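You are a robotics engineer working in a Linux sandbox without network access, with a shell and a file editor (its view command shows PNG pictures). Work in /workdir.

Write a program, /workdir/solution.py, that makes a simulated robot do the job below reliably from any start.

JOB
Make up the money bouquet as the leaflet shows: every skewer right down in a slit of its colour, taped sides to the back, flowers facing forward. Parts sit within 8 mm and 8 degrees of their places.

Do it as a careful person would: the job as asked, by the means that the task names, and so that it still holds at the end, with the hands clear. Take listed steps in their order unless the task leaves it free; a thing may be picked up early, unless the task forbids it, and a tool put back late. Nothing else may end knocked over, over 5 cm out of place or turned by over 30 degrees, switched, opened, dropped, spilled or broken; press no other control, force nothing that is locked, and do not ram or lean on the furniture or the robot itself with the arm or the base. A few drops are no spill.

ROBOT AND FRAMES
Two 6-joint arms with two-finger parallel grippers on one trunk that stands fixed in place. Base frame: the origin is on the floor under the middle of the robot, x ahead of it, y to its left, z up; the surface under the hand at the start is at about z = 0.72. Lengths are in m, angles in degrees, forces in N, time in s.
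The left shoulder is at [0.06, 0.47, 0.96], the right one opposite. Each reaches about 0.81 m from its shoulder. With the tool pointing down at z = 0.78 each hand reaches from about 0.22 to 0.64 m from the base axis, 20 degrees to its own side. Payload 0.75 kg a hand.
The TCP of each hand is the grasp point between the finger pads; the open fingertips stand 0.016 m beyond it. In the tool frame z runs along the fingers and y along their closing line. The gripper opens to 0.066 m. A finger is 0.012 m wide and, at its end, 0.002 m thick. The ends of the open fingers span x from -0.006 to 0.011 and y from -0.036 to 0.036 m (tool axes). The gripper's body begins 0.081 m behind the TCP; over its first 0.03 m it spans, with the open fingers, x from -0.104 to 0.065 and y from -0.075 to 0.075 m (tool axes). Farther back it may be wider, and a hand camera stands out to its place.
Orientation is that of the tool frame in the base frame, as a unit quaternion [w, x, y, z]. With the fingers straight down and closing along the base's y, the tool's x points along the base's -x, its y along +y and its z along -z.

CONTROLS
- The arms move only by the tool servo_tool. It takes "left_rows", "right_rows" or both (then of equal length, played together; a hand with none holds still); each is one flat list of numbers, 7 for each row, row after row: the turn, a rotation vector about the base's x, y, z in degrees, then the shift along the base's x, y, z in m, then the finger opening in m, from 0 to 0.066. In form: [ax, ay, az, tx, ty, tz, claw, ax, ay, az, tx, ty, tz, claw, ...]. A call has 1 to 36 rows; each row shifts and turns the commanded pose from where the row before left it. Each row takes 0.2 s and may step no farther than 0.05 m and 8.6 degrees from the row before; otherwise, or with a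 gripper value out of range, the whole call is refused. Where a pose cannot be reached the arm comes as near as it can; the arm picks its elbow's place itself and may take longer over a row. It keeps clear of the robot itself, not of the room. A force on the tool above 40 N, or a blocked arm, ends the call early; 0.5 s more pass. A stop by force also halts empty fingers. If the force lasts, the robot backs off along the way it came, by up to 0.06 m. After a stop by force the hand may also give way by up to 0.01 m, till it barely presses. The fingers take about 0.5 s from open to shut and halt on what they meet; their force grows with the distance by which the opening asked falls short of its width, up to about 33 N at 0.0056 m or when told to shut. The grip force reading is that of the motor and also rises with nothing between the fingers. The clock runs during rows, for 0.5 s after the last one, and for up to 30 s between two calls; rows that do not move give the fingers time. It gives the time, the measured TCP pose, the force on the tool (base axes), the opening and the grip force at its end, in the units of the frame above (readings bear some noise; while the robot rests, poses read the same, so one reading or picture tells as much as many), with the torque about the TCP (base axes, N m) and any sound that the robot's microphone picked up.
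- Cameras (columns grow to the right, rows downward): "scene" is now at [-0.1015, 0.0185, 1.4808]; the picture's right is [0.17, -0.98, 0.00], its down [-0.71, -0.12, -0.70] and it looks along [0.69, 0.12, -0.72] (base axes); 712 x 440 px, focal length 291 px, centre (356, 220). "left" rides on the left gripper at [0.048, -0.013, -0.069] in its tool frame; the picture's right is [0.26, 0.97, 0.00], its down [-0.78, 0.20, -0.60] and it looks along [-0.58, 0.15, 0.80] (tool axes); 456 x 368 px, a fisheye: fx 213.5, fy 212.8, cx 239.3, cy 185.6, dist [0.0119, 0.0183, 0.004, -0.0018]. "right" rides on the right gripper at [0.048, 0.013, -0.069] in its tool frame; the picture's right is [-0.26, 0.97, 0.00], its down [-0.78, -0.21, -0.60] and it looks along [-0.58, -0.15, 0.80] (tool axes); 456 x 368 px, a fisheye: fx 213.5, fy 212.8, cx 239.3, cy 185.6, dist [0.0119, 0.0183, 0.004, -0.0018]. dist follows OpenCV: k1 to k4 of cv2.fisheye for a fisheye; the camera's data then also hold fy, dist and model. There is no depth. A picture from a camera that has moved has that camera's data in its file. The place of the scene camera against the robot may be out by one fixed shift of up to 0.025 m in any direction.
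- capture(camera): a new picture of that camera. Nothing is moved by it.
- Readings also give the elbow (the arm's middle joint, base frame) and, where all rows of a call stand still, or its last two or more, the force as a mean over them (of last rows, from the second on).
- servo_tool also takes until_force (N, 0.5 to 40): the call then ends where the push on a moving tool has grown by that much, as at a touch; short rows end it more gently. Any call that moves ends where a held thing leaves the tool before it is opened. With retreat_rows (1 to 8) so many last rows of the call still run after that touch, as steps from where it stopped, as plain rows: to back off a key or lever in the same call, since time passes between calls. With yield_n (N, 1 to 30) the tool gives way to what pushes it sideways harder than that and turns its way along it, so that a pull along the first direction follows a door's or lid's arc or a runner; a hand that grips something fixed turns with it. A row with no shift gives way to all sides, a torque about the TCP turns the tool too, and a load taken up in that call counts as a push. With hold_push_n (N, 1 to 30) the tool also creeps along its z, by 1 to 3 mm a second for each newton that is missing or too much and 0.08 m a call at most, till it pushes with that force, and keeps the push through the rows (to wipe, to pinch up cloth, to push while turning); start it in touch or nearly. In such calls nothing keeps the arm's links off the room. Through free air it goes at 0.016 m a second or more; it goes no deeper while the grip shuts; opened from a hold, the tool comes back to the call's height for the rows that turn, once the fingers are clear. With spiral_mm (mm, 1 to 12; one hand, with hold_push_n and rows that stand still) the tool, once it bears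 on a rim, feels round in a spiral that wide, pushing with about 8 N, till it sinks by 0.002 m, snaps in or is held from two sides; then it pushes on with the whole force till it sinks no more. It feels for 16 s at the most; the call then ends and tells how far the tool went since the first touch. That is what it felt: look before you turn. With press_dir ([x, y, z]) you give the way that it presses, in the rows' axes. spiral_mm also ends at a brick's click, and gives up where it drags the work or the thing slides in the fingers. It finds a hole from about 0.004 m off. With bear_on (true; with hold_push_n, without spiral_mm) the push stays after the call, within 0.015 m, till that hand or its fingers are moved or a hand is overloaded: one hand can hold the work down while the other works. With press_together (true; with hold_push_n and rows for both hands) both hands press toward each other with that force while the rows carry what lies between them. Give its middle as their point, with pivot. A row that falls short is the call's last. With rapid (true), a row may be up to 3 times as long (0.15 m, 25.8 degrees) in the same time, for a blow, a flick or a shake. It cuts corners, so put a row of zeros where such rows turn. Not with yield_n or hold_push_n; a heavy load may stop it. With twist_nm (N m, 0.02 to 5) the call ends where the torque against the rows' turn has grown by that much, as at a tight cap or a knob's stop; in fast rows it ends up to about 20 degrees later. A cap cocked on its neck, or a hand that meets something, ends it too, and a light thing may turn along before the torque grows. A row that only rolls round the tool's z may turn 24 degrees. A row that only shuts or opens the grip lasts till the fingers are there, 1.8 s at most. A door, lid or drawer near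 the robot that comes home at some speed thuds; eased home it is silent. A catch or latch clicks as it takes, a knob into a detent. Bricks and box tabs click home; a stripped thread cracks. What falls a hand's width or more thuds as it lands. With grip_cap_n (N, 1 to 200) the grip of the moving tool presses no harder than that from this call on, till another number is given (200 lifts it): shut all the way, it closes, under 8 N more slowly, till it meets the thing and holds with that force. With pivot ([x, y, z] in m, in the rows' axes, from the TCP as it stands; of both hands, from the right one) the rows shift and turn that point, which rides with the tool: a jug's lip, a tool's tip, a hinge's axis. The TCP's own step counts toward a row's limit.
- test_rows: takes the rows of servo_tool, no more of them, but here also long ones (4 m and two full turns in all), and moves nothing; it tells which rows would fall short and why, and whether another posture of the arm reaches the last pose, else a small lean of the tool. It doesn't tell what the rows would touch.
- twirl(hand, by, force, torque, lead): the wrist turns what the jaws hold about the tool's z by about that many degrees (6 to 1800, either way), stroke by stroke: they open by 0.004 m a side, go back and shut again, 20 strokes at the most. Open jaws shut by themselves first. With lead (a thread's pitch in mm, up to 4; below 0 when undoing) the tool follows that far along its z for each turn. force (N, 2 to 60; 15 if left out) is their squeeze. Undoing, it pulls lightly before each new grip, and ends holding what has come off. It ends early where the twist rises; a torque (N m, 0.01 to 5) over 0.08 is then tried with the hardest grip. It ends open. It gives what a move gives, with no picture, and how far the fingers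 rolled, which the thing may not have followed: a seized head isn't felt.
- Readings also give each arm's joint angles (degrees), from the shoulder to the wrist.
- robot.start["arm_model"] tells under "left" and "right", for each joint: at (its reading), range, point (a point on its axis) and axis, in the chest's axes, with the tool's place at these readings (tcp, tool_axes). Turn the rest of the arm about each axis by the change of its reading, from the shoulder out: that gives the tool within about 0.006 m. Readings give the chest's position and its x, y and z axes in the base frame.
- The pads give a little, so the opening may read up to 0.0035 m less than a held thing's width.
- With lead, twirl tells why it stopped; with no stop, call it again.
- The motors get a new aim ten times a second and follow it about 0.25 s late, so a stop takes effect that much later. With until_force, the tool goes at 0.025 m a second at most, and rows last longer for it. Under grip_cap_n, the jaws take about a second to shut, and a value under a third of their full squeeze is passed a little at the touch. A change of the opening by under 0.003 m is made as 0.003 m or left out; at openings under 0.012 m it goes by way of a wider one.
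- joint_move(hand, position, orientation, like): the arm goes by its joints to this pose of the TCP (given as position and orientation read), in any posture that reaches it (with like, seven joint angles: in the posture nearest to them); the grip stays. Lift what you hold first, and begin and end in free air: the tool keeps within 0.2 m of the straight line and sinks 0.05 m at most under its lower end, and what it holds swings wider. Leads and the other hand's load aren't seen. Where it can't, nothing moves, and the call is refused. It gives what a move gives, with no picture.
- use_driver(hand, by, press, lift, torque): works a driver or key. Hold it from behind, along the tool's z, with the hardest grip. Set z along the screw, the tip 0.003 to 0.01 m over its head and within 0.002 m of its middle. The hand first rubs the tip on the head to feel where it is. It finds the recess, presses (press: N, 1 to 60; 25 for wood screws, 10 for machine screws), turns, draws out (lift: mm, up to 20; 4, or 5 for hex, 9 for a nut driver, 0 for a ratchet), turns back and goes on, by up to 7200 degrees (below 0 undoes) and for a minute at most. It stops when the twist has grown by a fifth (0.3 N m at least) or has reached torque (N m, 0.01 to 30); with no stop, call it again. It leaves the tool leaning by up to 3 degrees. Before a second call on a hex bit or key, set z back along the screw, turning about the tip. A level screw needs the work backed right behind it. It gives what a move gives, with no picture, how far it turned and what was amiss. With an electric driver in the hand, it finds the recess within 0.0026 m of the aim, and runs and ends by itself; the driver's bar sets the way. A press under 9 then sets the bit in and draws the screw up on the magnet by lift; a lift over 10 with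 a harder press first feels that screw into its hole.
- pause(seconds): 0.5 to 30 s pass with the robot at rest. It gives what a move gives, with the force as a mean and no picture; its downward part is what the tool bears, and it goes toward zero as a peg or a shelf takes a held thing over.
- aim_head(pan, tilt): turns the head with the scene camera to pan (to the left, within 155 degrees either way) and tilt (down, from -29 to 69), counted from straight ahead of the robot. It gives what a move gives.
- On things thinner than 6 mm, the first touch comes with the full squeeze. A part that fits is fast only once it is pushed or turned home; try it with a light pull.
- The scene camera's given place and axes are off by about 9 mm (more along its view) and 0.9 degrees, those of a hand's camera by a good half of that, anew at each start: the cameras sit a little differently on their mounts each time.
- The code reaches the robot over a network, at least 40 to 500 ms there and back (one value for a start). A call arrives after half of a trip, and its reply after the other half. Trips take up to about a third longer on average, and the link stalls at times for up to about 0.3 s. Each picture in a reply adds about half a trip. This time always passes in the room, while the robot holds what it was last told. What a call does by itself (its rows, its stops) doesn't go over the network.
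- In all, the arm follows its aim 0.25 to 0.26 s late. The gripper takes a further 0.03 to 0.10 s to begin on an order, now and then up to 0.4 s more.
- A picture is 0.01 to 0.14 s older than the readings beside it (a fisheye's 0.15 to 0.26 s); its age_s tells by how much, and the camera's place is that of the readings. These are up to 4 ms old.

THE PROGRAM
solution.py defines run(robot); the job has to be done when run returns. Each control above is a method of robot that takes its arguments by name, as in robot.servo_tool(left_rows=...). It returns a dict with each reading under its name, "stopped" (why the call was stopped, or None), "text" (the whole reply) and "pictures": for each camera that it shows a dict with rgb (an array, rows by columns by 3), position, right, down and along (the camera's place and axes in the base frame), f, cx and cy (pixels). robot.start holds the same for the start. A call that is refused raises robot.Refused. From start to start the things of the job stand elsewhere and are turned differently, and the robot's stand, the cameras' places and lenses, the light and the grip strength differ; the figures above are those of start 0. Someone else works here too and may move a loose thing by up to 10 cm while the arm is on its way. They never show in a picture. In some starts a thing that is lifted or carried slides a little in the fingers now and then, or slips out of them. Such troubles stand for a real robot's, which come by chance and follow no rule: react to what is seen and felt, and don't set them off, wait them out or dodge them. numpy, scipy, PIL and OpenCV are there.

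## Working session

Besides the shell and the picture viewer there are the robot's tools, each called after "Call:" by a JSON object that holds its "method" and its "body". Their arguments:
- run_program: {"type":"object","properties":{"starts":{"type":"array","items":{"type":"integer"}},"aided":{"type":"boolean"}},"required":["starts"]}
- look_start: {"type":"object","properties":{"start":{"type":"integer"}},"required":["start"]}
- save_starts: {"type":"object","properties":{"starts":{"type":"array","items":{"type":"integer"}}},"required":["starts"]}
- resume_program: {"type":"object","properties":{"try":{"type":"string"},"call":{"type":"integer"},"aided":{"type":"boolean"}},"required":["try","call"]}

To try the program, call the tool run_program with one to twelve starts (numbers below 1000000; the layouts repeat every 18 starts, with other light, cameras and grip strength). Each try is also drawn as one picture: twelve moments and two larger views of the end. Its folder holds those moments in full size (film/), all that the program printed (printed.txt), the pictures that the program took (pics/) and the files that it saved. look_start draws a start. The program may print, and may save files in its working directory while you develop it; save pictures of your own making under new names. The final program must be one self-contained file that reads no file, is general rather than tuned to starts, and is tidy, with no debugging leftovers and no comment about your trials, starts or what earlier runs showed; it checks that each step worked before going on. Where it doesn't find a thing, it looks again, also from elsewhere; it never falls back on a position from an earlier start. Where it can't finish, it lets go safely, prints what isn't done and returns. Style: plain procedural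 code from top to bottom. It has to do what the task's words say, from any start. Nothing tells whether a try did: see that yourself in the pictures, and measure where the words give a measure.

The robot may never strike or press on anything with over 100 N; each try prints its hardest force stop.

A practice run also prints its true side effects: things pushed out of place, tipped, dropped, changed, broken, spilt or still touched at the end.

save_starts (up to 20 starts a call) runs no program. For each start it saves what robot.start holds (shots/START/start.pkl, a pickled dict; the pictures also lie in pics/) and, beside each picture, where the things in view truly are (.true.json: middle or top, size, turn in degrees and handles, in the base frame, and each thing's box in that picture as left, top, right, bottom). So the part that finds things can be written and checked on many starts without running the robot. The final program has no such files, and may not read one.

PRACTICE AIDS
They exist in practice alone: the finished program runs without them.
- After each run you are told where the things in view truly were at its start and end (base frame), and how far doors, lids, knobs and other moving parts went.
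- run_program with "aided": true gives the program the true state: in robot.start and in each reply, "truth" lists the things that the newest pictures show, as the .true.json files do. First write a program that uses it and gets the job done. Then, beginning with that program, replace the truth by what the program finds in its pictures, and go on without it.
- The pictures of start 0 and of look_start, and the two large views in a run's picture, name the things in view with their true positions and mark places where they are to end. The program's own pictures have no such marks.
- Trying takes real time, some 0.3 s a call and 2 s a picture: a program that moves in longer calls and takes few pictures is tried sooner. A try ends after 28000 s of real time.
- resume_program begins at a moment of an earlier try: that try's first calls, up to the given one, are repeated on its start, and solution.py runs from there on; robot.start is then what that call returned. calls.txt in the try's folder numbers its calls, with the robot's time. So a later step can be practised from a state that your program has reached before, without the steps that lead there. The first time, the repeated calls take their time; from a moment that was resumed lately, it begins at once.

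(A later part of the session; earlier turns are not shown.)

```bash
cd /workdir; cat src/e_route.py src/f_look.py
```

```text
# ---------------------------------------------------------------- choosing grasps

POKE_GAP = 0.003


def stick_grasps(kind):
    """Ways to pinch a skewer's edges. Each has the tool's pose in the part's frame and the opening to come with."""
    found, own_body = [], obstacles(part_boxes(kind, np.eye(4))[1:])
    for count, height in enumerate(np.arange(KINDS[kind][2] - 0.012, 0.015, -0.0025)):
        for heading, pitch, roll in product((0, 180), range(-60, 61, 5), (0, 180)):
            front = heading == roll == 0 and 15 <= pitch <= 50 and height > 0.04 and (count < 10 or count % 2)
            G = frame(aimed(heading, pitch, roll), (0, 0, height)) @ frame(p=(0, 0, -0.008))
            if (front or pitch % 20 == count % 4 == 0) and hand_clearance('left', [G], own_body, 0.006) > 0.002:
                found.append({'G': G, 'claw': 0.022, 'style': 'front' if front else 'edge', 'height': height})
    return found


def face_grasps(kind):
    """Ways to pinch a body's faces."""
    _, length, body, width, thickness = KINDS[kind]
    found, rim = [], 0.033 if kind in PACKETS else 0.02
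    for height in np.linspace(length - rim, body + rim, int((length - body - 2 * rim + 0.04) / 0.045) + 1):
        for angle, roll in product(range(-30, 211, 15), (0, 180)):
            R = aimed(90, angle, roll)
            if abs(R[2, 2]) < 0.75 or height > length - 0.04:
                spot = STICK_HALF[0] - thickness / 2, -R[1, 2] * max(width / 2 - rim, 0), height
                found.append({'G': frame(R, spot) @ frame(p=(0, 0, -0.005)), 'claw': thickness + 0.022, 'style': 'face',
                              'height': height})
    return found


def tip_grasps(kind, heading):
    """Ways to pinch a lying skewer with the very fingertips. Some come askew: the pads then turn it square."""
    found = []
    for height, pitch, roll in product(np.arange(0.015, KINDS[kind][2] - 0.016, 0.008), range(-50, 51, 10), (0, 180)):
        R, at = aimed(heading, pitch, roll), frame(p=(0, 0, height))
        corner = max([(x, 0, 0.016) for x in (-0.003, 0.01)], key=lambda end: (R @ end)[0] * np.sign(R[0, 2]))
        G = frame(R, np.array([STICK_HALF[0] * np.sign(R[0, 2]), 0, height]) - R @ corner)
        for slew, tilt in ((0, 0), (15, 0), (-15, 0), (32, 0), (-32, 0), (0, 18), (0, -18)):
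            found.append({'G': G, 'claw': 0.022, 'style': 'tips', 'height': height,
                          'skew': at @ frame(spin(0, slew) @ spin(2, tilt)) @ inverse(at),
                          'cost': 2 - abs(R[0, 2]) + abs(slew) / 50 + abs(tilt) / 18})
    return found


def pokes(kind):
    """Ways to lay the nearly shut fingers across the top of a thick body, POKE_GAP above it."""
    found, length, body = [], KINDS[kind][1], obstacles(part_boxes(kind, np.eye(4)))
    for heading, pitch, roll in product(range(-40, 41, 20), (20, 35, 50), (0, 180)):
        G = frame(aimed(heading, pitch, roll), (0.002, 0, length + 0.03)) @ frame(p=(-0.0035, 0, -0.016))
        for _ in range(4):
            G = shifted(G, UP * (POKE_GAP - hand_clearance('left', [G], body, 0.004)))
        found.append({'G': G, 'claw': 0.004, 'style': 'poke', 'height': length, 'cost': abs(heading) / 100 + abs(pitch - 35) / 100})
    return found


def squared_up(part, grasp):
    """A part's pose once a grasp has closed on it."""
    return pose_of(part) @ grasp.get('skew', np.eye(4))


def approach(grasp, T):
    """The direction in which the tool comes to pose T."""
    return {'tips': -UP, 'poke': -T[:3, :3] @ grasp['G'][2, :3]}.get(grasp['style'], T[:3, 2])


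def backed(T, by):
    return T @ frame(p=(0, 0, -by))


def raised(T, by):
    return T @ frame(p=(0, 0, by))


def strain(hand, q):
    """How awkward a posture is: near the end of a joint's range, stretched, or with a nearly straight wrist."""
    motor = q - W['offset'][hand]
    slack = np.r_[motor - JOINT_LOW, JOINT_HIGH - motor, abs(motor[4]) - LEAST_BEND]
    return np.maximum(0.2 - slack, 0).sum() * 3 + max(0.8 - q[2], 0)


def manage(hand, poses, scene, claw, least):
    """The arm's best way through some tool poses: a cost and the first posture, or None."""
    ways = []
    for bend in (1, -1):
        path = []
        for T in poses:
            path.append(posture(hand, T, bend))
            if path[-1] is None:
                break
        if path[-1] is not None and abs(np.diff(path, axis=0)).max(initial=0) < 1:
            room = clearance(hand, path, scene, claw).min()
            if room > least:
                ways.append((max(strain(hand, q) for q in path) + 0.002 / (room - least + 0.002), path[0]))
    return min(ways, key=first, default=None)


def first(entry):
    return entry[0]


def slit_frame(slit):
    _, x, y, back, left = SLITS[slit]
    return W['plate'] @ frame(spin(1, back) @ spin(0, -left), (x / 1000, y / 1000, 0))


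def before_slit(slit):
    """Where a part waits before it goes to its slit."""
    return shifted(raised(slit_frame(slit), 0.03), W['plate'][:3, 0] * -0.02)


def loose(kind, grasp):
    """The opening at which the fingers just let go."""
    return KINDS[kind][4] + 0.009 if grasp['style'] == 'face' else 0.014


# A skewer that is held near its point finds its slit far more surely than one held by the body.
STYLE_COST = {'front': 0, 'edge': 0.6, 'tips': 3, 'face': 3}


def way_in(part, slit, hand, grasp, scene):
    """Cost, waiting posture and the depth to which this grasp can put the part into the slit; or None."""
    S, G, claw = slit_frame(slit), grasp['G'], loose(part['kind'], grasp)
    room = 0.001 if grasp.get('real') else 0.004
    for depth in (0.035, 0.031, 0.027, 0.023, 0.02, 0.017)[:6 if grasp.get('real') else 5]:
        low = raised(S, -depth) @ G
        if hand_clearance(hand, [low, backed(low, 0.012), backed(low, 0.025)], scene, claw) > room:
            way = manage(hand, [before_slit(slit) @ G, S @ G, low, backed(low, 0.05)], scene, claw - 0.008, room - 0.003)
            return way and (way[0] + 35 * (0.035 - depth) + 5 * grasp['height'] + STYLE_COST[grasp['style']], way[1], depth)
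    return None


def first_move(part):
    """The move once a part is taken: down its own slit, out of the rack along the skewer, else straight up."""
    if part['slit'] is not None:
        return part['pose'][:3, 2] * (part['sunk'] - SLIT_DEPTH - 0.002)
    return part['pose'][:3, 2] * (part['sunk'] + 0.018) if part['sunk'] else UP * 0.03


def way_to(part, hand, grasp, scene):
    """Cost and first posture of coming up to a standing or lying part by a grasp; or None."""
    from_above = grasp['style'] == 'tips'
    pose = shifted(squared_up(part, grasp), UP * 0.007 * from_above)
    T = pose @ grasp['G']
    poses = [shifted(T, -by * approach(grasp, T)) for by in (0.03 if from_above else 0.055, 0.022, 0)]
    if hand_clearance(hand, poses[1:], scene, grasp['claw']) < 0.001:
        return None
    way = manage(hand, poses + [shifted(T, first_move(part))], scene, grasp['claw'], 0.001)
    if way and from_above:
        body = part_balls(part['kind'], pose)
        body = body[body[:, 3] > 0.003]
        return way[0] + 100 * max((body[:, 3] - distance(body[:, :3], scene)).max(), 0), way[1]
    return way


def ways_to(part):
    """Cost, hand and grasp of the ways to take a part, best first. Those like ones that have failed cost more."""
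    kind, scene, ways = part['kind'], surroundings(without=part), []
    more = [] if part['sunk'] else tip_grasps(kind, 180 * (part['pose'][2, 0] > 0))
    more += pokes(kind) if part['slit'] is not None and KINDS[kind][4] > 0.01 else []
    for hand, grasp in product(HANDS, W['grasps'][kind] + more):
        way = way_to(part, hand, grasp, scene)
        if way:
            failed = sum(norm(gap(grasp['G'], tried['G']) * np.repeat([0.04, 1], 3)) < 0.02 for tried in part['tried'])
            ways.append((way[0] + 0.5 * failed + grasp.get('cost', 0), hand, grasp))
    return sorted(ways, key=first)


def hands_apart(giver, gives, takes):
    """The least gap between the hands while one grasp gives way to another."""
    a, b = hand_balls(giver, gives['claw']), hand_balls(OTHER[giver], takes['claw'])
    return min((cdist(apply(backed(gives['G'], out), a[:, :3]), apply(backed(takes['G'], come), b[:, :3])) - a[:, 3:] - b[:, 3]).min()
               for out, come in ((0, 0), (0, 0.03), (0, 0.06), (0.03, 0), (0.06, 0)))


def meeting(part, giver, gives, takes, tries=250):
    """A place over the table to pass a part on: a cost, the part's pose, the giver's and the taker's posture."""
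    taker, scene, best = OTHER[giver], surroundings(without=part), None
    balls, middle = part_balls(part['kind'], np.eye(4)), frame(p=(0, 0, -KINDS[part['kind']][1] / 2))
    for attempt in range(tries):
        if best and attempt % 2:
            H = best[1] @ nudge(RANDOM.normal(size=6) * np.repeat([0.15, 0.015], 3))
        else:
            hand, G = (giver, gives['G']) if attempt % 4 else (taker, takes['G'])
            R = aimed(-SIDE[hand] * RANDOM.uniform(0, 90), RANDOM.uniform(-10, 80), RANDOM.uniform(-180, 180)) @ G[:3, :3].T
            H = frame(R, RANDOM.uniform((0.27, -0.15, 0.87), (0.5, 0.15, 1.08))) @ middle
        give, take = H @ gives['G'], H @ takes['G']
        a = manage(giver, [give, backed(give, 0.06)], scene, gives['claw'], 0.02)
        b = a and manage(taker, [backed(take, 0.06), take], scene, takes['claw'], 0.02)
        if not b or (distance(apply(H, balls[:, :3]), scene) - balls[:, 3]).min() < 0.025:
            continue
        centre = apply(inverse(W['plate']) @ H, -middle[:3, 3])
        cost = a[0] + b[0] + 3 * max(centre[2] - 0.1, 0) + 5 * max(-0.13 - centre[0], 0) + 0.2 * (1 - H[2, 2])
        if centre[0] > -0.175 and (best is None or cost < best[0]):
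            arms = [arm_balls(hand, q, 0.04) for hand, q in ((giver, a[1]), (taker, posture(taker, take, np.sign(b[1][4]))))]
            gaps = cdist(arms[0][0][0], arms[1][0][0]) - arms[0][1][:, None] - arms[1][1]
            if min(gaps[:10].min(), gaps[:, :10].min()) > 0.03:
                best = cost, H, a[1], b[1]
    return best


# A route is a cost and a chain of grasps: the hands take turns, and the last grasp puts the part into its slit.
PASS_COST = 0.8


def straight_in(part, slit, hand, grasp, scene):
    """The route, if any, on which a hand keeps its grasp."""
    way = way_in(part, slit, hand, grasp, scene)
    return [(way[0], [grasp])] if way else []


def passed_on(hand, grasp, routes, count, limit=np.inf):
    """The first few routes on which a grasp gives way to one of these routes of the other hand."""
    found = []
    for cost, chain in routes:
        if len(found) == count or cost + PASS_COST > limit:
            break
        apart = hands_apart(hand, grasp, chain[0])
        if apart > (0.004 if grasp.get('real') else 0.007):
            found.append((cost + PASS_COST + 0.003 / (apart - 0.002), [grasp] + chain))
    return found


def routes_into(part, slit):
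    """Each hand's routes into a slit, best first."""
    if W.get('routes', [None])[0] != slit:
        scene, grasps = surroundings(without=part), W['grasps'][part['kind']]
        stages = [{hand: sorted(sum((straight_in(part, slit, hand, grasp, scene) for grasp in grasps), []), key=first)[:20]
                   for hand in HANDS}]
        for _ in range(2):
            stages.append({hand: sorted(sum((passed_on(hand, grasp, stages[-1][OTHER[hand]], 1) for grasp in grasps[::3]), []),
                                        key=first) for hand in HANDS})
        W['routes'] = slit, {hand: sorted(sum((stage[hand] for stage in stages), []), key=first) for hand in HANDS}
    return W['routes'][1]


def onward(part, slit, hand, grasp, count, limit=np.inf):
    """The routes from a grasp into a slit, best first."""
    return sorted(straight_in(part, slit, hand, grasp, surroundings(without=part))
                  + passed_on(hand, grasp, routes_into(part, slit)[OTHER[hand]], count, limit), key=first)


def workable(part, hand, chain):
    """Whether there is a place for each passing on in a chain of grasps."""
    for gives, takes in zip(chain, chain[1:]):
        if not meeting(part, hand, gives, takes, 100):
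            return False
        hand = OTHER[hand]
    return True


def best_pick(part, slit):
    """The cost, hand and chain of grasps with which to pick a part up for a slit; or None."""
    ways, options = ways_to(part), []
    for cost, hand, grasp in sorted(sum(([way for way in ways if way[1] == hand][:60] for hand in HANDS), []), key=first):
        limit = min(options, key=first, default=[np.inf])[0] + 1 - cost
        options += [(cost + more, hand, chain) for more, chain in onward(part, slit, hand, grasp, 4, limit)[:3]]
    return next((option for option in sorted(options, key=first)[:25] if workable(part, *option[1:])), None)


# ---------------------------------------------------------------- looking

def around(centre, near, far, count=350):
    """Places for a camera round a point, mostly above it."""
    ways = unit(RANDOM.normal(size=(count, 3)) + (-0.4, 0, 0.5))
    return centre + ways * RANDOM.uniform(near, far, (count, 1))


def in_sight(hand, q, targets, scene):
    """Which of the targets the hand's camera sees at posture q."""
    camera = forward(hand, q) @ camera_in_tool(hand)
    ways, far = unit(targets - camera[:3, 3]), norm(targets - camera[:3, 3])
    steps = np.minimum(np.arange(0.022, far.max(), 0.006), far[:, None] - 0.012)
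    line = camera[:3, 3] + ways[:, None] * steps[..., None]
    fingers = hand_balls(hand, W['reply'][hand + '_opening'])[:42]
    own = cdist(line[:, :20].reshape(-1, 3), apply(forward(hand, q), fingers[:, :3])) - fingers[:, 3]
    return ((distance(line, scene).min(1) > 0.003) & (own.reshape(len(line), -1).min(1) > 0.001)
            & (ways @ camera[:3, 2] > 0.7))


def viewpoints(hand, targets, eyes, rate, sight, room=0.02):
    """Postures, best first, from which the hand's camera sees the targets; rate(q, eye) gives their cost."""
    centre, mount, options = targets.mean(0), camera_in_tool(hand)[:3, 3], []
    for eye in np.repeat(eyes, 3, 0):
        x, y, z = unit(centre - eye)
        R = aimed(np.degrees(np.arctan2(y, x)), -np.degrees(np.arcsin(z)), RANDOM.uniform(-180, 180))
        R = R @ spin(1, RANDOM.uniform(-5, 20))
        for bend in (1, -1):
            q = posture(hand, frame(R, eye - R @ mount), bend)
            if q is not None:
                options.append((rate(q, eye) + strain(hand, q), q))
    options, scene, seen = sorted(options, key=first), surroundings(hand), []
    for cost, q in options:
        if len(seen) >= 12 or seen and cost > min(seen, key=first)[0]:
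            break
        if clearance(hand, q, scene, W['reply'][hand + '_opening'])[0] > room:
            share = in_sight(hand, q, targets, sight).mean()
            if share > 0.45:
                seen.append((cost + 3 * (1 - share), q))
    return [q for _, q in sorted(seen, key=first)]


def look(hand, targets, eyes, rate, sight=None, room=0.02):
    """Go to a good viewpoint and take a picture; None if there is none."""
    for q in viewpoints(hand, targets, eyes, rate, sight or surroundings(hand), room)[:2]:
        try:
            travel(hand, q)
        except Trouble:
            continue
        play(hand, [])
        return picture(hand)
    return None


def effort(hand, q):
    return norm((q - joints(hand)) * JOINT_REACH)


def park(hand):
    """Take a hand out of the other's way."""
    place = np.array([0.3, 0.46 * SIDE[hand], 1.13])
    if norm(tool(hand)[:3, 3] - place) > 0.06:
        options = [posture(hand, frame(aimed(-heading * SIDE[hand], pitch, roll), place), bend) for heading, pitch, roll, bend
                   in product((-30, 0, 30, 60), (0, 30, 60), range(-180, 180, 45), (1, -1))]
        travel(hand, min((q for q in options if q is not None), key=lambda q: effort(hand, q) + strain(hand, q)))


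def plate_targets():
    return apply(W['plate'], [(x, y, 0.004) for x in (-0.025, 0, 0.03) for y in (-0.04, 0, 0.04)])


def sight_plate(pic, reach=0.0):
    """Measure a hand camera's pose against the plate, searching within reach first; None if it is not seen well."""
    plate, doubt, reaches = W['plate'], (0.01, 0.002), (4, 3, 2, 1.5)
    if reach:
        quality, plate = match_plate(pic, plate, reach)
        if quality < 0.4:
            return None
        doubt, reaches = (0.1, 0.02), (8, 6, 4, 3, 2, 1.5, 1.5)
    camera, information, count = fit_plate(pic, inverse(plate) @ pic['camera'], doubt, reaches)
    return (camera, information, count) if count > (60 if reach else 30) else None


def learn_from(pic, sighting):
    note_view(pic['name'], pic['motors'], *sighting[:2])
    spots = [(0.016, y, 0) for y in (-0.02, 0, 0.02)] + [(x, y, 0) for x in (-0.012, 0) for y in (-0.018, 0.018)]
    white = np.median(sample(pic['image'], project(pic, spots, sighting[0])), 0)
    if white.max() < 245:
        W['whites'][pic['name']].append(white / white.mean())


def find_plate():
    """A first guess of the plate's place, from the head's camera."""
    for pan, tilt in ((0, 48), (-25, 45), (25, 45), (0, 30)):
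        take_reply(W['robot'].aim_head(pan=pan, tilt=tilt))
        play('left', [], rest=2)
        quality, plate = match_plate(picture('scene'), frame(p=(0.5, 0, PLATE_HEIGHT)), 0.35, 0.002, (1,), range(-20, 21, 5))
        if quality > 0.6:
            return plate
    raise Trouble('the wrapped foot is not in sight')


def unexplored(height):
    """Boxes for the table's sides, as long as it is not known what stands there."""
    return [box(W['plate'], (-0.25, -1, -0.1), (0.3, 1, height))] + [
        box(W['plate'], (-0.22, y, -0.1), (0.3, y + 0.8, 0.18)) for y in (-0.97, 0.17)]


def learn_the_arms():
    """View the plate from many postures, first from safely high, and calibrate the arms on it; gives the pictures."""
    pictures = []
    for height, near, far, wanted in ((0.24, 0.3, 0.42, 2), (-0.01, 0.13, 0.3, 10)):
        for hand in HANDS:
            park(OTHER[hand])
            for _ in range(2 * wanted):
                W['unexplored'] = []
                sight, W['unexplored'] = surroundings(hand), unexplored(height)
                done = np.array([joints(hand)] + [motors for h, motors, _, _ in W['views'] if h == hand])
                if len(done) > wanted:
                    break
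                eyes = around(W['plate'][:3, 3], near, far)
                pic = look(hand, plate_targets(), eyes[unit(eyes - W['plate'][:3, 3])[:, 2] > 0.5],
                           lambda q, eye: 3 * norm(eye - W['plate'][:3, 3]) - 0.4 * norm((done - q) * (2, 2, 2, 1, 1, 1)).min(),
                           sight, 0.03)
                sighting = pic and sight_plate(pic, 0.12 if len(done) < 3 else 0.04)
                if sighting:
                    learn_from(pic, sighting)
                    calibrate()
                    pictures.append(pic)
    if min(sum(view[0] == hand for view in W['views']) for hand in HANDS) < 4:
        raise Trouble('the plate could not be seen well enough')
    return pictures


SURVEY_EYES = [(-0.2, 0.02, 0.08), (-0.15, 0.1, 0.08), (-0.1, 0.05, 0.14), (-0.25, 0.14, 0.16), (-0.22, 0.33, 0.3),
               (-0.14, 0.46, 0.28), (-0.02, 0.46, 0.28), (0.09, 0.44, 0.28)]


def survey_pictures():
    """Pictures of both sides of the table, from the front, from between the racks and from above."""
    pictures, zones = [], W['unexplored']
    for hand in HANDS[::-1]:
        park(OTHER[hand])
        side = np.array([1, SIDE[hand], 1])
        targets = apply(W['plate'], [side * (x, 0.26, z) for x in (-0.14, -0.05, 0.05) for z in (-0.03, 0.05)])
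        for wish in apply(W['plate'], side * SURVEY_EYES):
            W['unexplored'] = []
            sight, W['unexplored'] = surroundings(hand), zones
            pictures.append(look(hand, targets, wish + RANDOM.normal(size=(300, 3)) * 0.05,
                                 lambda q, eye: 10 * norm(eye - wish) + 0.3 * effort(hand, q), sight))
    return [pic for pic in pictures if pic]
```

```bash
cd /workdir; cat src/g_stick.py
```

```text
# ---------------------------------------------------------------- measuring a skewer

def chroma(pic, colours):
    """Red over green and green over blue, as logarithms, with the camera's colour cast taken out."""
    whites = W['whites'].get(pic['name'])
    level = np.log(colours / (np.median(whites, 0) if whites else 1) + 8)
    return level[..., 0] - level[..., 1], level[..., 1] - level[..., 2]


def like_stick(pic, colours, kind):
    """How much colours are like a bamboo skewer's, or a daisy's stem's (0 to 1)."""
    a, b = chroma(pic, colours)
    if 'daisy' in kind:
        return np.exp(-((a + 0.24) / 0.17) ** 2 - ((b - 0.58) / 0.3) ** 2)
    return np.exp(-((a - 0.21) / 0.17) ** 2 - ((b - a - 0.32) / 0.2) ** 2)


def ridge(like, half, flank):
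    """By how much a stripe of this half width (in columns) stands out from both its flanks."""
    u = np.arange(-int(half + flank) - 1, int(half + flank) + 2)
    inner = np.clip(half + 0.5 - abs(u), 0, 1)
    outer = np.clip(half + flank + 0.5 - abs(u), 0, 1) - inner
    mean = [ndimage.correlate1d(like, w / w.sum(), axis=-1, mode='nearest') for w in (inner, outer * (u < 0), outer * (u > 0))]
    return mean[0] - np.maximum(mean[1], mean[2])


def stick_end(like, s, near, reach, sign):
    """Where, within reach of near, the stick's colour begins (sign 1) or ends (-1) along the line; None if unclear."""
    inside, outside = [np.mean([np.roll(like, -way * k) for k in range(1, count)], 0) for way, count in ((sign, 14), (-sign, 8))]
    step = np.where(abs(s - near) < reach, inside - outside, 0)
    best = step.argmax()
    return s[best] if step[best] > 0.3 and outside[best] < 0.4 * inside[best] else None


def other_sticks(T):
    """Points along the skewers of all parts but the one at pose T."""
    lines = [apply(pose_of(part), np.arange(part['sunk'], KINDS[part['kind']][2] + 0.035, 0.001)[:, None] * UP)
             for part in W['parts'] if norm(pose_of(part)[:3, 3] - T[:3, 3]) > 0.014]
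    return np.vstack(lines + [(0, 0, -10)])


def find_stick(pic, T, kind, span, reach, swing):
    """Find a skewer near where pose T puts it, up to reach aside and swing (radians) askew.

    span is the stretch of it that may be in view. Gives rays to two points of its middle line and, if that is
    seen, to its point; or None if it is not found.
    """
    eye, cell, middle = pic['camera'][:3, 3], 0.0003, np.mean(span)
    across = unit(np.cross(T[:3, 2], apply(T, (0, 0, middle)) - eye))
    s, u = np.arange(-reach - 0.01, span[1] + 0.01, 0.0006), np.arange(-1, 1, cell)
    u = u[abs(u) < reach + swing * np.ptp(span) / 2 + 0.007]

    def point(s, u):
        return T[:3, 3] + np.multiply.outer(s, T[:3, 2]) + np.multiply.outer(u, across)

    pixel = norm(point(middle, 0) - eye) / pic['f']
    half = max(abs(across @ T[:3, :2]) @ STICK_HALF, pixel)
    pixels = project(pic, point(*np.meshgrid(s, u, indexing='ij')))
    colours = sample(pic['image'], pixels)
    like = like_stick(pic, colours, kind)
    if half < 2 * pixel:
        # A thin stick is blurred with what is behind it, and in shade it is little more than a dark, warm line.
        behind = ndimage.gaussian_filter1d(colours, 1.5 * pixel / cell, axis=1)
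        crisp = ndimage.gaussian_filter1d(np.maximum(2.2 * colours - 1.2 * behind, 0), 2, axis=0)
        red, green, blue = np.log((crisp + 30) / (behind + 30)).transpose(2, 0, 1)
        line = np.clip((red - blue) / 0.12, 0, 1) * np.clip(-green / 0.3, 0, 1)
        like = np.maximum.reduce([like, like_stick(pic, crisp, kind), 0.5 * line])
    # Where fingers hide it or other skewers stand behind it, neither its line nor its point can be told.
    normal, others = np.cross(across, T[:3, 2]), other_sticks(T) - eye
    depth = (others @ normal) / ((T[:3, 3] - eye) @ normal)
    others = (others / np.maximum(depth, 0.01)[:, None] + eye - T[:3, 3]) @ np.c_[T[:3, 2], across]
    apart = cKDTree(others).query(np.stack(np.meshgrid(s, u, indexing='ij'), -1), distance_upper_bound=0.012)[0]
    apart = np.float32(np.minimum(apart, 0.012)) * sample(pic['open'], pixels)
    stripes = np.float32(np.maximum(ridge(like, half / cell, max(0.002, 2 * pixel) / cell), 0) * (apart > 0.002))
    rows, best = (s > span[0]) & (s < span[1]), (0, 0, 0)
    for slope in np.arange(-swing, swing + 1e-9, 0.005):
        columns = np.arange(len(u)) + (slope * (s[rows] - middle) / cell)[:, None]
        score = sample(stripes, np.stack(np.broadcast_arrays(columns, np.flatnonzero(rows)[:, None]), -1)).mean(0)
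        score *= (abs(u) < reach) * (1 - 0.3 * (u / reach) ** 2) * (1 - 0.2 * (slope / swing) ** 2)
        best = max(best, (score.max(), u[score.argmax()], slope))
    line = best[1] + best[2] * (s - middle)
    path = np.stack([(line - u[0]) / cell, np.arange(len(s))], -1)
    strength = sample(stripes, path) * rows
    if (strength > 0.15).sum() * 0.0006 < min(0.008 + reach, 0.016, 0.5 * np.ptp(span)):
        return None
    marks = list(np.interp((0.12, 0.88), np.cumsum(strength) / strength.sum(), s))
    end = stick_end(sample(np.float32(like), path), s, 0, reach + 0.002, 1)
    if end is not None and span[0] < 0.01 and sample(apart, path)[abs(s - end) < 0.005].min() > 2 * half:
        marks.append(end)
    return [unit(point(at, np.interp(at, s, line)) - eye) for at in marks]


def laid_flat(kind, T):
    """The pose nearest to T in which a part lies flat on the table."""
    x, z, half = UP * np.sign(T[2, 0]), unit(T[:3, 2] * (1, 1, 0)), KINDS[kind][2] / 2
    height = W['plate'][2, 3] - TABLE_DROP + (KINDS[kind][4] - STICK_HALF[0] if x[2] > 0 else STICK_HALF[0])
    return frame(np.c_[x, np.cross(z, x), z], np.r_[apply(T, UP * half)[:2], height] - half * z)


def lies_flat(kind, T):
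    return abs(T[2, 2]) < 0.03 and abs(T[2, 3] - laid_flat(kind, T)[2, 3]) < 0.004


def fit_stick(kind, T, sightings, shift, swing):
    """The pose near T that agrees best with sightings (eye, rays), its uncertainty across and along, the rays that fit."""
    pivot, doubt = frame(p=(0, 0, KINDS[kind][2] / 2)), np.repeat([swing, shift], [2, 3])
    seen = [(eye, way, k == 2) for eye, ways in sightings for k, way in enumerate(ways)]
    if lies_flat(kind, T):
        doubt[1:3] = 0.01, 0.0015

    def posed(x):
        return T @ pivot @ nudge([x[0], x[1], 0, *x[2:]]) @ inverse(pivot)

    def misfit(x):
        P, misses = inverse(posed(x)), list(x / doubt)
        for eye, way, is_point in seen:
            eye, way = apply(P, eye), P[:3, :3] @ way
            flat, error = norm(way[:2]), 0.0002 + 0.0015 * norm(eye - pivot[:3, 3])
            if is_point:
                misses.append((eye[2] - way[2] * (eye[:2] @ way[:2]) / flat ** 2 - 0.0008) * flat / 1.5 / error)
            else:
                misses.append((eye[0] * way[1] - eye[1] * way[0]) / flat / error)
        return np.array(misses)

    while True:
        fit = least_squares(misfit, np.zeros(5), x_scale=[0.02, 0.02, 0.001, 0.001, 0.001], loss='soft_l1', f_scale=1.5)
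        if abs(fit.fun[5:]).max(initial=0) < 3.5:
            break
        del seen[abs(fit.fun[5:]).argmax()]
    spread = np.linalg.inv(fit.jac.T @ fit.jac + 1e-6 * np.eye(5))
    return posed(fit.x), np.sqrt(np.linalg.eigvalsh(spread[2:4, 2:4])[-1]), np.sqrt(spread[4, 4]), seen


def bare_span(part):
    """The stretch of a part's skewer that is neither in a slit nor behind the body."""
    return part['sunk'] + 0.005, KINDS[part['kind']][2] - (0.02 if 'daisy' in part['kind'] else 0.002)


def stick_targets(part):
    low, high = bare_span(part)
    return apply(pose_of(part), [(0, 0, s) for s in np.linspace(low - 0.003, min(high, low + 0.05), 6)])


def view_stick(part, hand, earlier, by_plate):
    """Take a picture of a part's skewer, from another side than the earlier ones (places of the eye)."""
    T, targets = pose_of(part), stick_targets(part)
    centre, others = targets[1], other_sticks(T)[::5]
    sides = [unit(np.cross(T[:3, 2], eye - centre)) for eye in earlier]

    def rate(q, eye):
        way = unit(eye - centre)
        side, backdrop = np.cross(T[:3, 2], way), norm(np.cross(others - centre, way)).min()
        return (0.8 * effort(hand, q) + 6 * norm(eye - centre) + 3 * max(0.7 - side @ side, 0) + max(0.6 - 60 * backdrop, 0)
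                + 2.5 * max([(unit(side) @ other) ** 2 for other in sides], default=0) + 4 * by_plate * max(0.45 - way[2], 0))

    sight = surroundings(hand, without=part, extra=part_boxes(part['kind'], T)[1:])
    targets = np.vstack([targets, targets[:2]] + [plate_targets()[1::2]] * by_plate)
    return look(hand, targets, around(centre, 0.11, 0.26), rate, sight)


def end_on(part, hand):
    """Whether a hand's camera looks along a part's skewer."""
    way = apply(inverse(pose_of(part)) @ tool(hand), camera_in_tool(hand)[:3, 3]) - UP * 0.04
    return norm(unit(way)[:2]) < 0.3


def in_view(part, hand):
    """Whether a hand's camera, as it stands, has a good view of a part's skewer."""
    targets = stick_targets(part)
    sight = surroundings(hand, without=part, extra=part_boxes(part['kind'], pose_of(part))[1:])
    return (norm(targets[0] - tool(hand)[:3, 3]) < 0.22 and not end_on(part, hand)
            and in_sight(hand, joints(hand), targets, sight).mean() > 0.6)


def placed_by_head(pictures, kind, T):
    """A daisy's pose, slid along its stem to where its head is seen."""
    head = apply(T, [(-0.007, y, z) for y in (-0.015, 0, 0.015) for z in (0.082, 0.1, 0.118)])
    begins = [body_begins(pic, kind, T) for pic in pictures if in_frame(pic, head).mean() > 0.8]
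    return raised(T, np.median([begin - KINDS[kind][2] for begin in begins if begin] or [0]))


def examine(part, hand, shift, swing, by_plate=False, fine=0.001):
    """Measure a part's pose with a hand's camera, and the holder's if it helps; False if it is not where expected."""
    guess, kind, holder = pose_of(part), part['kind'], part['hand']
    pictures, eyes, sightings, hits, missed = [], [], [], 0, 0
    point_hidden = part['sunk'] or holder and part['grasp']['height'] < 0.03
    for name in [holder] * bool(holder and not end_on(part, holder)) + [hand] * bool(in_view(part, hand)) + [None] * 4:
        pic = picture(name) if name else view_stick(part, hand, eyes, by_plate)
        if pic is None:
            break
        if by_plate:
            set_by_plate(pic)
        ways = find_stick(pic, guess, kind, bare_span(part), 3 * shift, 3 * swing)
        if ways or pic['name'] == hand:
            eyes.append(pic['camera'][:3, 3])
        if pic['name'] == hand:
            hits, missed = hits + bool(ways), missed + (not ways)
        if ways:
            pictures.append(pic)
            sightings.append((pic['camera'][:3, 3], ways))
            T, across, along, fitting = fit_stick(kind, guess, sightings, shift, swing)
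            # A point that is seen far from where it was expected has to be seen twice.
            points = sum(is_point for _, _, is_point in fitting)
            placed = along < 0.0021 and (points > 1 or abs(gap(guess, T)[5]) < 0.0045)
            if hits and across < fine and (placed or point_hidden):
                missed = 0
                break
        if missed > 2:
            break
    if not hits or hits < missed:
        return False
    set_pose(part, placed_by_head(pictures, kind, T) if 'daisy' in kind and not placed else T)
    return True


def glance(part, hand):
    """Correct a part's pose by one picture from where a hand stands; False if the skewer is not where expected."""
    pic, T = picture(hand), pose_of(part)
    ways = find_stick(pic, T, part['kind'], bare_span(part), 0.006, 0.06)
    if ways:
        set_pose(part, fit_stick(part['kind'], T, [(pic['camera'][:3, 3], ways)], 0.0015, 0.025)[0])
    return bool(ways)


def body_begins(pic, kind, T):
    """Where along the skewer, seen from the front, the body begins; None if that is not seen."""
    body, thickness = KINDS[kind][2], KINDS[kind][4]
    s = np.arange(body - 0.045, body + 0.065, 0.0006)
    if 'daisy' in kind:
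        head = apply(T, np.stack(np.broadcast_arrays(-thickness / 2, np.linspace(-0.016, 0.016, 9), s[:, None]), -1))
        like = like_tint(pic, sample(pic['image'], project(pic, head)), TINTS[kind]).mean(1)
        like = ndimage.uniform_filter1d(np.minimum(like, like.max() / 2), 68)
        return s[like > 0.97 * like.max()].mean() - 0.02 if like.max() > 0.05 else None
    line = apply(T, np.stack(np.broadcast_arrays(-STICK_HALF[0], np.array([-0.001, 0, 0.001]), s[:, None]), -1))
    like = like_stick(pic, sample(pic['image'], project(pic, line)), kind).mean(1)
    for at in s[(s > body - 0.03) & (s < body + 0.025)][::4]:
        end = stick_end(like, s, at, 0.0035, -1)
        if end is not None and abs(end - at) < 0.0025:
            eye = apply(inverse(T), pic['camera'][:3, 3])
            return end - (eye[2] - end) / eye[0] * (thickness / 2 - 2 * STICK_HALF[0])
    return None


def depth_in(pic, part):
    """How deep a picture from the front shows a part to stand in its slit; None if it does not show it there."""
    kind, S = part['kind'], slit_frame(part['slit'])
    set_by_plate(pic)
    T = raised(S, -part['sunk'])
    ways = find_stick(pic, T, kind, bare_span(part), 0.005, 0.12)
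    if not ways:
        return None
    T = fit_stick(kind, T, [(pic['camera'][:3, 3], ways)], 0.003, 0.05)[0]
    begin = body_begins(pic, kind, T)
    if begin is None:
        return None
    T = raised(T, begin - KINDS[kind][2])
    if not runs_into(part['slit'], T) or body_match(kind, T, [pic]) < 0.06:
        return None
    part['pose'] = T
    return -apply(inverse(S), T[:3, 3])[2]


def runs_into(slit, T):
    """Whether a skewer at pose T is in line with a slit."""
    T = inverse(slit_frame(slit)) @ T
    return (abs(T[:2, 3] - T[:2, 2] * T[2, 3] / T[2, 2]) < (0.004, 0.0045)).all() and T[2, 2] > np.cos(np.radians(9))


def seen_depth(part, hand, earlier):
    """Look from the front, away from earlier places of the eye, how deep a part stands in its slit."""
    kind, T = part['kind'], part['pose']
    body, tinted = KINDS[kind][2], TINTS[kind][4]
    targets = apply(T, [(-KINDS[kind][4] * (s > body), 0, s)
                        for s in (body - 0.018, body - 0.01, body - 0.003, body + 0.004, tinted + 0.01, tinted + 0.03)])

    def rate(q, eye):
        way = unit(eye - targets[2]) @ T[:3, :3]
        return (0.8 * effort(hand, q) + 6 * norm(eye - targets[2]) + 3 * (1 + way[0]) + 4 * (way[2] - 0.1) ** 2
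                + sum(max(1 - norm(eye - other) / 0.06, 0) for other in earlier))

    eyes = targets[2] + unit(RANDOM.normal(size=(350, 3)) * 0.4 - T[:3, 0]) * RANDOM.uniform(0.12, 0.24, (350, 1))
    pic = look(hand, np.vstack([targets, targets, plate_targets()[1::2]]), eyes, rate, surroundings(hand, without=part))
    if pic is None:
        return None
    earlier.append(pic['camera'][:3, 3])
    return depth_in(pic, part)


def set_by_plate(pic):
    """Take a camera's pose from the plate in its picture, where that is well seen."""
    sighting = sight_plate(pic)
    if sighting:
        pic['camera'] = W['plate'] @ sighting[0]
    return sighting


def set_pose(part, T):
    if part['hand']:
        part['hold'] = inverse(tool(part['hand'])) @ T
    part['pose'] = T
```

```bash
cd /workdir; cat src/h_find.py
```

```text
# ---------------------------------------------------------------- finding the parts

# Each kind's telling colour (see chroma), its spread, and the stretch of the part that shows it.
TINTS = {'note': (0.22, -0.08, 0.15, 0.15, 0.13, 0.2), 'wafers': (0.12, 1.7, 0.17, 0.8, 0.1, 0.18),
         'crackers': (-0.04, 0.27, 0.2, 0.09, 0.126, 0.163), 'sweet': (0.25, -0.37, 0.14, 0.14, 0.12, 0.145),
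         'owl': (-0.08, -0.36, 0.13, 0.14, 0.095, 0.115), 'greeting': (-0.47, -0.33, 0.2, 0.14, 0.085, 0.125),
         'red daisy': (1.05, -0.08, 0.35, 0.22, 0.08, 0.12), 'orange daisy': (0.43, 0.9, 0.16, 0.33, 0.08, 0.12)}
WOOD = (0.34, 0.33, 0.16, 0.14)


def like_tint(pic, colours, tint):
    a, b = chroma(pic, colours)
    return np.float32(np.exp(-((a - tint[0]) / tint[2]) ** 2 - ((b - tint[1]) / tint[3]) ** 2))


def in_frame(pic, points):
    """Which points lie in the picture, and not behind the camera's own fingers."""
    pixels, (rows, columns) = project(pic, points), pic['image'].shape[:2]
    ahead = unit(points - pic['camera'][:3, 3]) @ pic['camera'][:3, 2] > 0.5
    inside = (pixels > 0).all(-1) & (pixels < (columns - 1, rows - 1)).all(-1)
    return ahead & inside & (sample(pic['open'], pixels) > 0.5)


def table_grid(cell, height, half_width=0.36):
    return apply(W['plate'], level_grid(0.28, half_width, cell) + (0, 0, height))


def find_racks(pictures):
    """Boxes for the wooden racks: the places where the pictures show wood both at a rack's top and under it."""
    grid, wood, seen = table_grid(0.004, -RACK_DROP), 0, 0.1
    for pic in pictures:
        way, like = grid - pic['camera'][:3, 3], like_tint(pic, pic['image'], WOOD)
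        low = grid + UP * (RACK_DROP - TABLE_DROP + 0.003)
        weight = in_frame(pic, grid) * in_frame(pic, low) * np.maximum(-unit(way)[..., 2], 0) * (0.3 / norm(way)) ** 2
        wood = wood + weight * (np.minimum(sample(like, project(pic, grid)), sample(like, project(pic, low))) > 0.15)
        seen = seen + weight
    wood = ndimage.grey_closing(wood / seen, 9)
    labels, count = ndimage.label(ndimage.binary_opening(wood > 0.2, np.ones((12, 12))))
    boxes = []
    for own in (wood * (labels == label + 1) for label in range(count)):
        rows, columns = [np.flatnonzero(own.sum(axis) > share * own.sum(axis).max()) for axis, share in ((1, 0.2), (0, 0.4))]
        low, high = apply(inverse(W['plate']), grid[rows[[-1, 0]], columns[[-1, 0]]])[:, :2]
        if high[0] - low[0] > 0.18:
            boxes.append(box(W['plate'], (*low - 0.004, -0.1), (*high + 0.004, -RACK_DROP)))
    return boxes


def stick_votes(pic, spots):
    """How clearly a picture shows an upright skewer at each of some spots, from which way, and whether it could."""
    way = spots - pic['camera'][:3, 3]
    line = spots + UP * np.linspace(0.005, 0.029, 7)[:, None, None]
    across = unit(np.cross(UP, way)) * np.maximum(0.0055, 3 * norm(way) / pic['f'])[:, None]
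    warmth = cv2.GaussianBlur(np.log(pic['image'] + 15) @ np.float32([0, 0.7, -1]), (0, 0), 0.8)
    middle, left, right = [sample(warmth, project(pic, line + side * across)) for side in (0, 1, -1)]
    like = np.float32(like_stick(pic, pic['image'], 'note'))
    stripes = sample(cv2.GaussianBlur(like, (0, 0), 1.2) - cv2.GaussianBlur(like, (0, 0), 5), project(pic, line))
    votes = np.clip((middle - np.maximum(left, right)) / 0.07, 0, 1).mean(0) ** 2 * np.clip(stripes / 0.12, 0.25, 1).mean(0)
    seen = in_frame(pic, line[3]) & (norm(way) < 0.5)
    return votes * seen, unit(way[:, :2]), seen


def crossing(votes, ways):
    """How strongly votes come from more than one direction."""
    xx, yy, xy = [(votes * ways[..., i] * ways[..., j]).sum(0) for i, j in ((0, 0), (1, 1), (0, 1))]
    return (xx + yy) / 2 - np.hypot((xx - yy) / 2, xy)


def body_match(kind, T, pictures, either_side=False):
    """How well the pictures show a kind's colour where a part at pose T would have it."""
    y, z = np.meshgrid(np.linspace(-0.42, 0.42, 9) * KINDS[kind][3], np.linspace(*TINTS[kind][4:], 9))
    points, shares = apply(T, np.stack([0 * y + STICK_HALF[0] - KINDS[kind][4] / 2, y, z], -1)), [(0, 0.25)]
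    for pic in pictures:
        way, seen = points[4, 4] - pic['camera'][:3, 3], in_frame(pic, points)
        facing = abs(unit(way) @ T[:3, 0]) if either_side or kind == 'note' else unit(way) @ T[:3, 0]
        if facing > 0.15 and seen.mean() > 0.3:
            like = like_tint(pic, sample(pic['image'], project(pic, points[seen])), TINTS[kind])
            shares.append((like.mean(), facing * seen.mean() * 0.3 / norm(way)))
    return np.average([share for share, _ in shares], weights=[weight for _, weight in shares])


def note_standing(pictures, racks, kinds):
    """Note the parts of these kinds that are seen to stand in the racks."""
    def strength():
        return np.maximum(crossing(votes, ways), 0) ** 0.25 * votes.sum(0) ** 0.75 / (seen.sum(0) + 1)

    grid = table_grid(0.002, -RACK_DROP)
    inside = distance(grid, obstacles(racks)) < 0.001
    votes, ways, seen = map(np.array, zip(*[stick_votes(pic, grid[inside]) for pic in pictures]))
    peaks = np.zeros(inside.shape)
    peaks[inside] = strength()
    peaks = ((peaks == ndimage.maximum_filter(peaks, 7)) & (peaks > 0.03))[inside]
    spots, votes, ways, seen = grid[inside][peaks], votes[:, peaks], ways[:, peaks], seen[:, peaks]
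    poses = [frame(W['plate'][:3, :3], spot - UP * RACK_DEPTH) for spot in spots]
    match = {kind: np.sqrt([body_match(kind, T, pictures) for T in poses]) for kind in set(kinds)}
    taken, kinds = [part['pose'][:3, 3] for part in W['parts'] if part['sunk']], list(kinds)
    while kinds and poses:
        while taken:
            # A skewer that has been found accounts for all that is seen in line with it.
            apart = (spots - taken.pop())[:, :2]
            in_line = (abs(apart[:, 0] * ways[..., 1] - apart[:, 1] * ways[..., 0]) < 0.006) & (norm(apart) < 0.25)
            votes = votes * np.where(in_line, 0.3, 1) * (norm(apart) > 0.04)
        score = np.array([match[kind] for kind in kinds]) * np.sqrt(strength()) * (strength() > 0.055)
        row, best = np.unravel_index(score.argmax(), score.shape)
        if score[row, best] < 0.05:
            break
        add_part(kinds.pop(row), poses[best], RACK_DEPTH)
        taken.append(spots[best])


def colour_spots(pictures, kind):
    """Places low over the table where views from several sides show a kind's colour, best first."""
    grid = np.concatenate([table_grid(0.008, z, 0.44).reshape(-1, 3) for z in np.arange(0.008 - TABLE_DROP, 0.03, 0.012)])
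    crossing = np.zeros((len(grid), 3, 3))
    for pic in pictures:
        like, way = like_tint(pic, pic['image'], TINTS[kind]), grid - pic['camera'][:3, 3]
        pixels = project(pic, grid)
        size = np.clip(np.log2(0.008 * pic['f'] / norm(way)), 1, 4)
        votes = sum(sample(cv2.GaussianBlur(like, (0, 0), 2 ** k), pixels) * np.maximum(1 - abs(size - k), 0) for k in (1, 2, 3, 4))
        hit = (votes > 0.08) & (way @ pic['camera'][:3, 2] > 0)
        crossing[hit] += votes[hit, None, None] * (np.eye(3) - unit(way[hit])[:, :, None] * unit(way[hit])[:, None])
    score, spots = np.linalg.eigvalsh(crossing)[:, 0], []
    known = [box(W['plate'], (-0.03, -0.05, -0.01), (0.04, 0.05, 0))] + [part_boxes(part['kind'], pose_of(part))[1] for part in W['parts']]
    score[distance(grid, obstacles(known)) < 0.012] = 0
    while len(spots) < 6 and score.max() > 0.015:
        spots.append((grid[score.argmax()], score.max()))
        score[norm(grid - spots[-1][0]) < 0.05] = 0
    return spots


def stick_match(pictures, kind, poses):
    """How well the best few pictures show a bare skewer where each of some poses would have it."""
    line = poses[:, None, :3, 3] + poses[:, None, :3, 2] * np.linspace(0.004, KINDS[kind][2] - 0.01, 12)[:, None]
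    scores = []
    for pic in pictures:
        if ('stripes', kind) not in pic:
            like = np.float32(like_stick(pic, pic['image'], kind))
            pic['stripes', kind] = cv2.dilate(cv2.GaussianBlur(like, (0, 0), 1.5) - cv2.GaussianBlur(like, (0, 0), 9), np.ones((5, 5)))
        scores.append((np.clip(sample(pic['stripes', kind], project(pic, line)), 0, 0.3) * in_frame(pic, line)).mean(1))
    return np.sort(scores, 0)[-3:].mean(0)


def lying_pose(pictures, kind, centre):
    """How well a skewer is seen to run out from a body at centre, and the part's pose, taped side up, that fits best."""
    reach, poses = np.mean(TINTS[kind][4:]), []
    for heading, pitch, height in product(range(0, 360, 3), range(-24, 25, 8), (-0.006, 0.006)):
        T = frame(spin(2, heading) @ spin(1, pitch - 90), centre + UP * height) @ frame(p=(0, 0, -reach))
        if T[2, 3] > W['plate'][2, 3] - TABLE_DROP - 0.008:
            poses.append(T)
    poses = np.array(poses)
    score = stick_match(pictures, kind, poses) * (1 - 0.3 * abs(poses[:, 2, 2]))
    return score.max(), poses[score.argmax()]


def loose_parts(pictures, kind):
    """Where a part of this kind may lie: how surely it is seen and its pose, best first."""
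    options = []
    for spot, strength in colour_spots(pictures, kind) if len(pictures) > 1 else []:
        quality, T = lying_pose(pictures, kind, spot)
        options.append((min(strength / 0.15, 1) ** 0.5 * quality, T))
    return sorted(options, key=first, reverse=True)


def taped_side_seen(pictures, kind, T):
    """How clearly the skewer is seen to run on over the body of a lying part."""
    y, z = np.meshgrid(np.linspace(-0.006, 0.006, 9), KINDS[kind][2] + np.linspace(0.007, 0.018, 6))
    points = apply(T, np.stack([0 * y, y, z], -1))
    return np.median([like_stick(pic, sample(pic['image'], project(pic, points)), kind).mean(0).max()
                      for pic in pictures if in_frame(pic, points).all()] or [0])


def hand_for(spot):
    return 'left' if apply(inverse(W['plate']), spot)[1] > 0 else 'right'


def views_of(spot, hand, count, near=0.16, far=0.3, spread=0.04, without=None):
    """Pictures of the surroundings of a spot from different sides."""
    pictures, targets = [], spot + spread * np.array([(0, 0, 0), (1, 0, 0), (-1, 0, 0), (0, 1, 0), (0, -1, 0)])
    for _ in range(count):
        earlier = [unit(pic['camera'][:3, 3] - spot) for pic in pictures]
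        pic = look(hand, targets, around(spot, near, far),
                   lambda q, eye: (0.6 * effort(hand, q) + 4 * norm(eye - spot)
                                   + 4 * max([unit(eye - spot) @ way - 0.6 for way in earlier] + [0])),
                   surroundings(hand, without=without))
        pictures += [pic] if pic else []
    return pictures


def settle_pose(pictures, kind, T):
    """A lying part's pose, refined on its skewer and with the right side up; None if the pictures do not bear it out."""
    span = bare_span({'kind': kind, 'sunk': 0})
    for reach, swing in ((0.014, 0.3), (0.005, 0.08)):
        sightings = [(pic['camera'][:3, 3], find_stick(pic, T, kind, span, reach, swing)) for pic in pictures]
        sightings = [(eye, ways) for eye, ways in sightings if ways]
        if len(sightings) < 2:
            return None
        T, _, _, agreeing = fit_stick(kind, T, sightings, reach / 2, swing / 2)
        # The point may be hidden: the body's colour tells, too, how far along its line the part lies.
        T = raised(T, max(np.arange(-10, 11) * 0.003, key=lambda s: body_match(kind, raised(T, s), pictures, True) * (1 - 8 * abs(s))))
    if body_match(kind, T, pictures, True) < 0.12 * ('daisy' in kind):
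        return None
    T = T if taped_side_seen(pictures, kind, T) > 0.25 else T @ frame(spin(2, 180))
    flat, _, _, fitting = fit_stick(kind, laid_flat(kind, T), sightings, 0.01, 0.1)
    return flat if len(fitting) >= len(agreeing) and lies_flat(kind, flat) and abs(flat[2, 3] - T[2, 3]) < 0.02 else T


def look_closer(kind, T):
    """Look at a lying part from near by; it is noted if it is really there."""
    spot = apply(T, (0, 0, 0.07)) + UP * 0.01
    park(OTHER[hand_for(spot)])
    pictures = views_of(spot, hand_for(spot), 3, 0.15, 0.28, 0.035)
    for guess in [T] + [guess for quality, guess in loose_parts(pictures, kind)[:1] if quality > 0.08]:
        T = settle_pose(pictures, kind, guess)
        if T is not None:
            add_part(kind, T, 0)
            return True
    return False


def missing_kinds():
    kinds = ['note'] * 4 + list(KINDS)
    for part in W['parts']:
        kinds.remove(part['kind'])
    return kinds


NOOKS = [(-0.15, 0.1), (0.17, 0.17), (0.02, 0.15), (0.17, 0.29), (-0.1, 0.28), (0.03, 0.28)]


def search(kind, pictures):
    """Find a part of this kind: in the pictures given, else by looking into one nook of the table after another."""
    nooks = [apply(W['plate'], (x, side * y, 0.02 - TABLE_DROP)) for side in (-1, 1) for x, y in NOOKS]
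    if kind in W['last_seen']:
        last = np.r_[W['last_seen'][kind][:2], W['plate'][2, 3] - 0.02]
        nooks = [last, last] + sorted(nooks, key=lambda spot: norm(spot - last))
    count, pictures, tried = missing_kinds().count(kind), list(pictures), []
    for spot in [None] + nooks:
        if spot is not None:
            park(OTHER[hand_for(spot)])
            pictures += views_of(spot, hand_for(spot), 2, 0.2, 0.35, 0.05)
        if len(pictures) > 3 and kind in W['shadows']:
            note_standing(pictures, W['racks'], [kind])
        if missing_kinds().count(kind) < count:
            return
        for quality, T in loose_parts(pictures, kind)[:2]:
            if quality > 0.1 and sum(norm(apply(T, (0, 0, 0.1)) - place) < 0.03 for place in tried) < 2:
                tried.append(apply(T, (0, 0, 0.1)))
                if look_closer(kind, T):
                    return
    raise Trouble('the %s is nowhere to be seen' % kind)


def survey(pictures):
    """Find the racks and all the parts."""
    upright, sides = [kind for kind in missing_kinds() if 'daisy' not in kind], []
    for _ in range(3):
        W['parts'] = []
        sides += survey_pictures()
        W['racks'] = find_racks(sides)
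        if W['racks']:
            note_standing(sides, W['racks'], upright)
        if len(W['parts']) == len(upright):
            break
    W['unexplored'] = [box(W['plate'], (-0.25, 0.37, -0.1), (0.3, 1, 0.06))]
    pictures += sides
    for kind in missing_kinds():
        try:
            if kind in missing_kinds():
                search(kind, pictures)
        except Trouble as trouble:
            print(trouble)


def find_in_hand(part):
    """Look for a held part that may have swung or slid in the fingers; False if it is not there."""
    hand, pinch = part['hand'], frame(p=(0, 0, 0.007))
    pictures = [picture(hand)] + views_of(apply(tool(hand), pinch[:3, 3]), OTHER[hand], 3, 0.22, 0.34, 0.05, part)
    holds = [pinch @ frame(spin(1, angle)) @ inverse(pinch) @ raised(part['hold'], slide)
             for angle in range(-180, 180, 2) for slide in (0, -0.015, 0.015)]
    poses = tool(hand) @ np.array(holds)
    score = stick_match(pictures, part['kind'], poses)
    best = max(np.argsort(-score)[:40], key=lambda i: score[i] * body_match(part['kind'], poses[i], pictures, True) ** 0.25)
    part['hold'] = holds[best]
    return score[best] > 0.04 and examine(part, OTHER[hand], 0.007, 0.05)
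```

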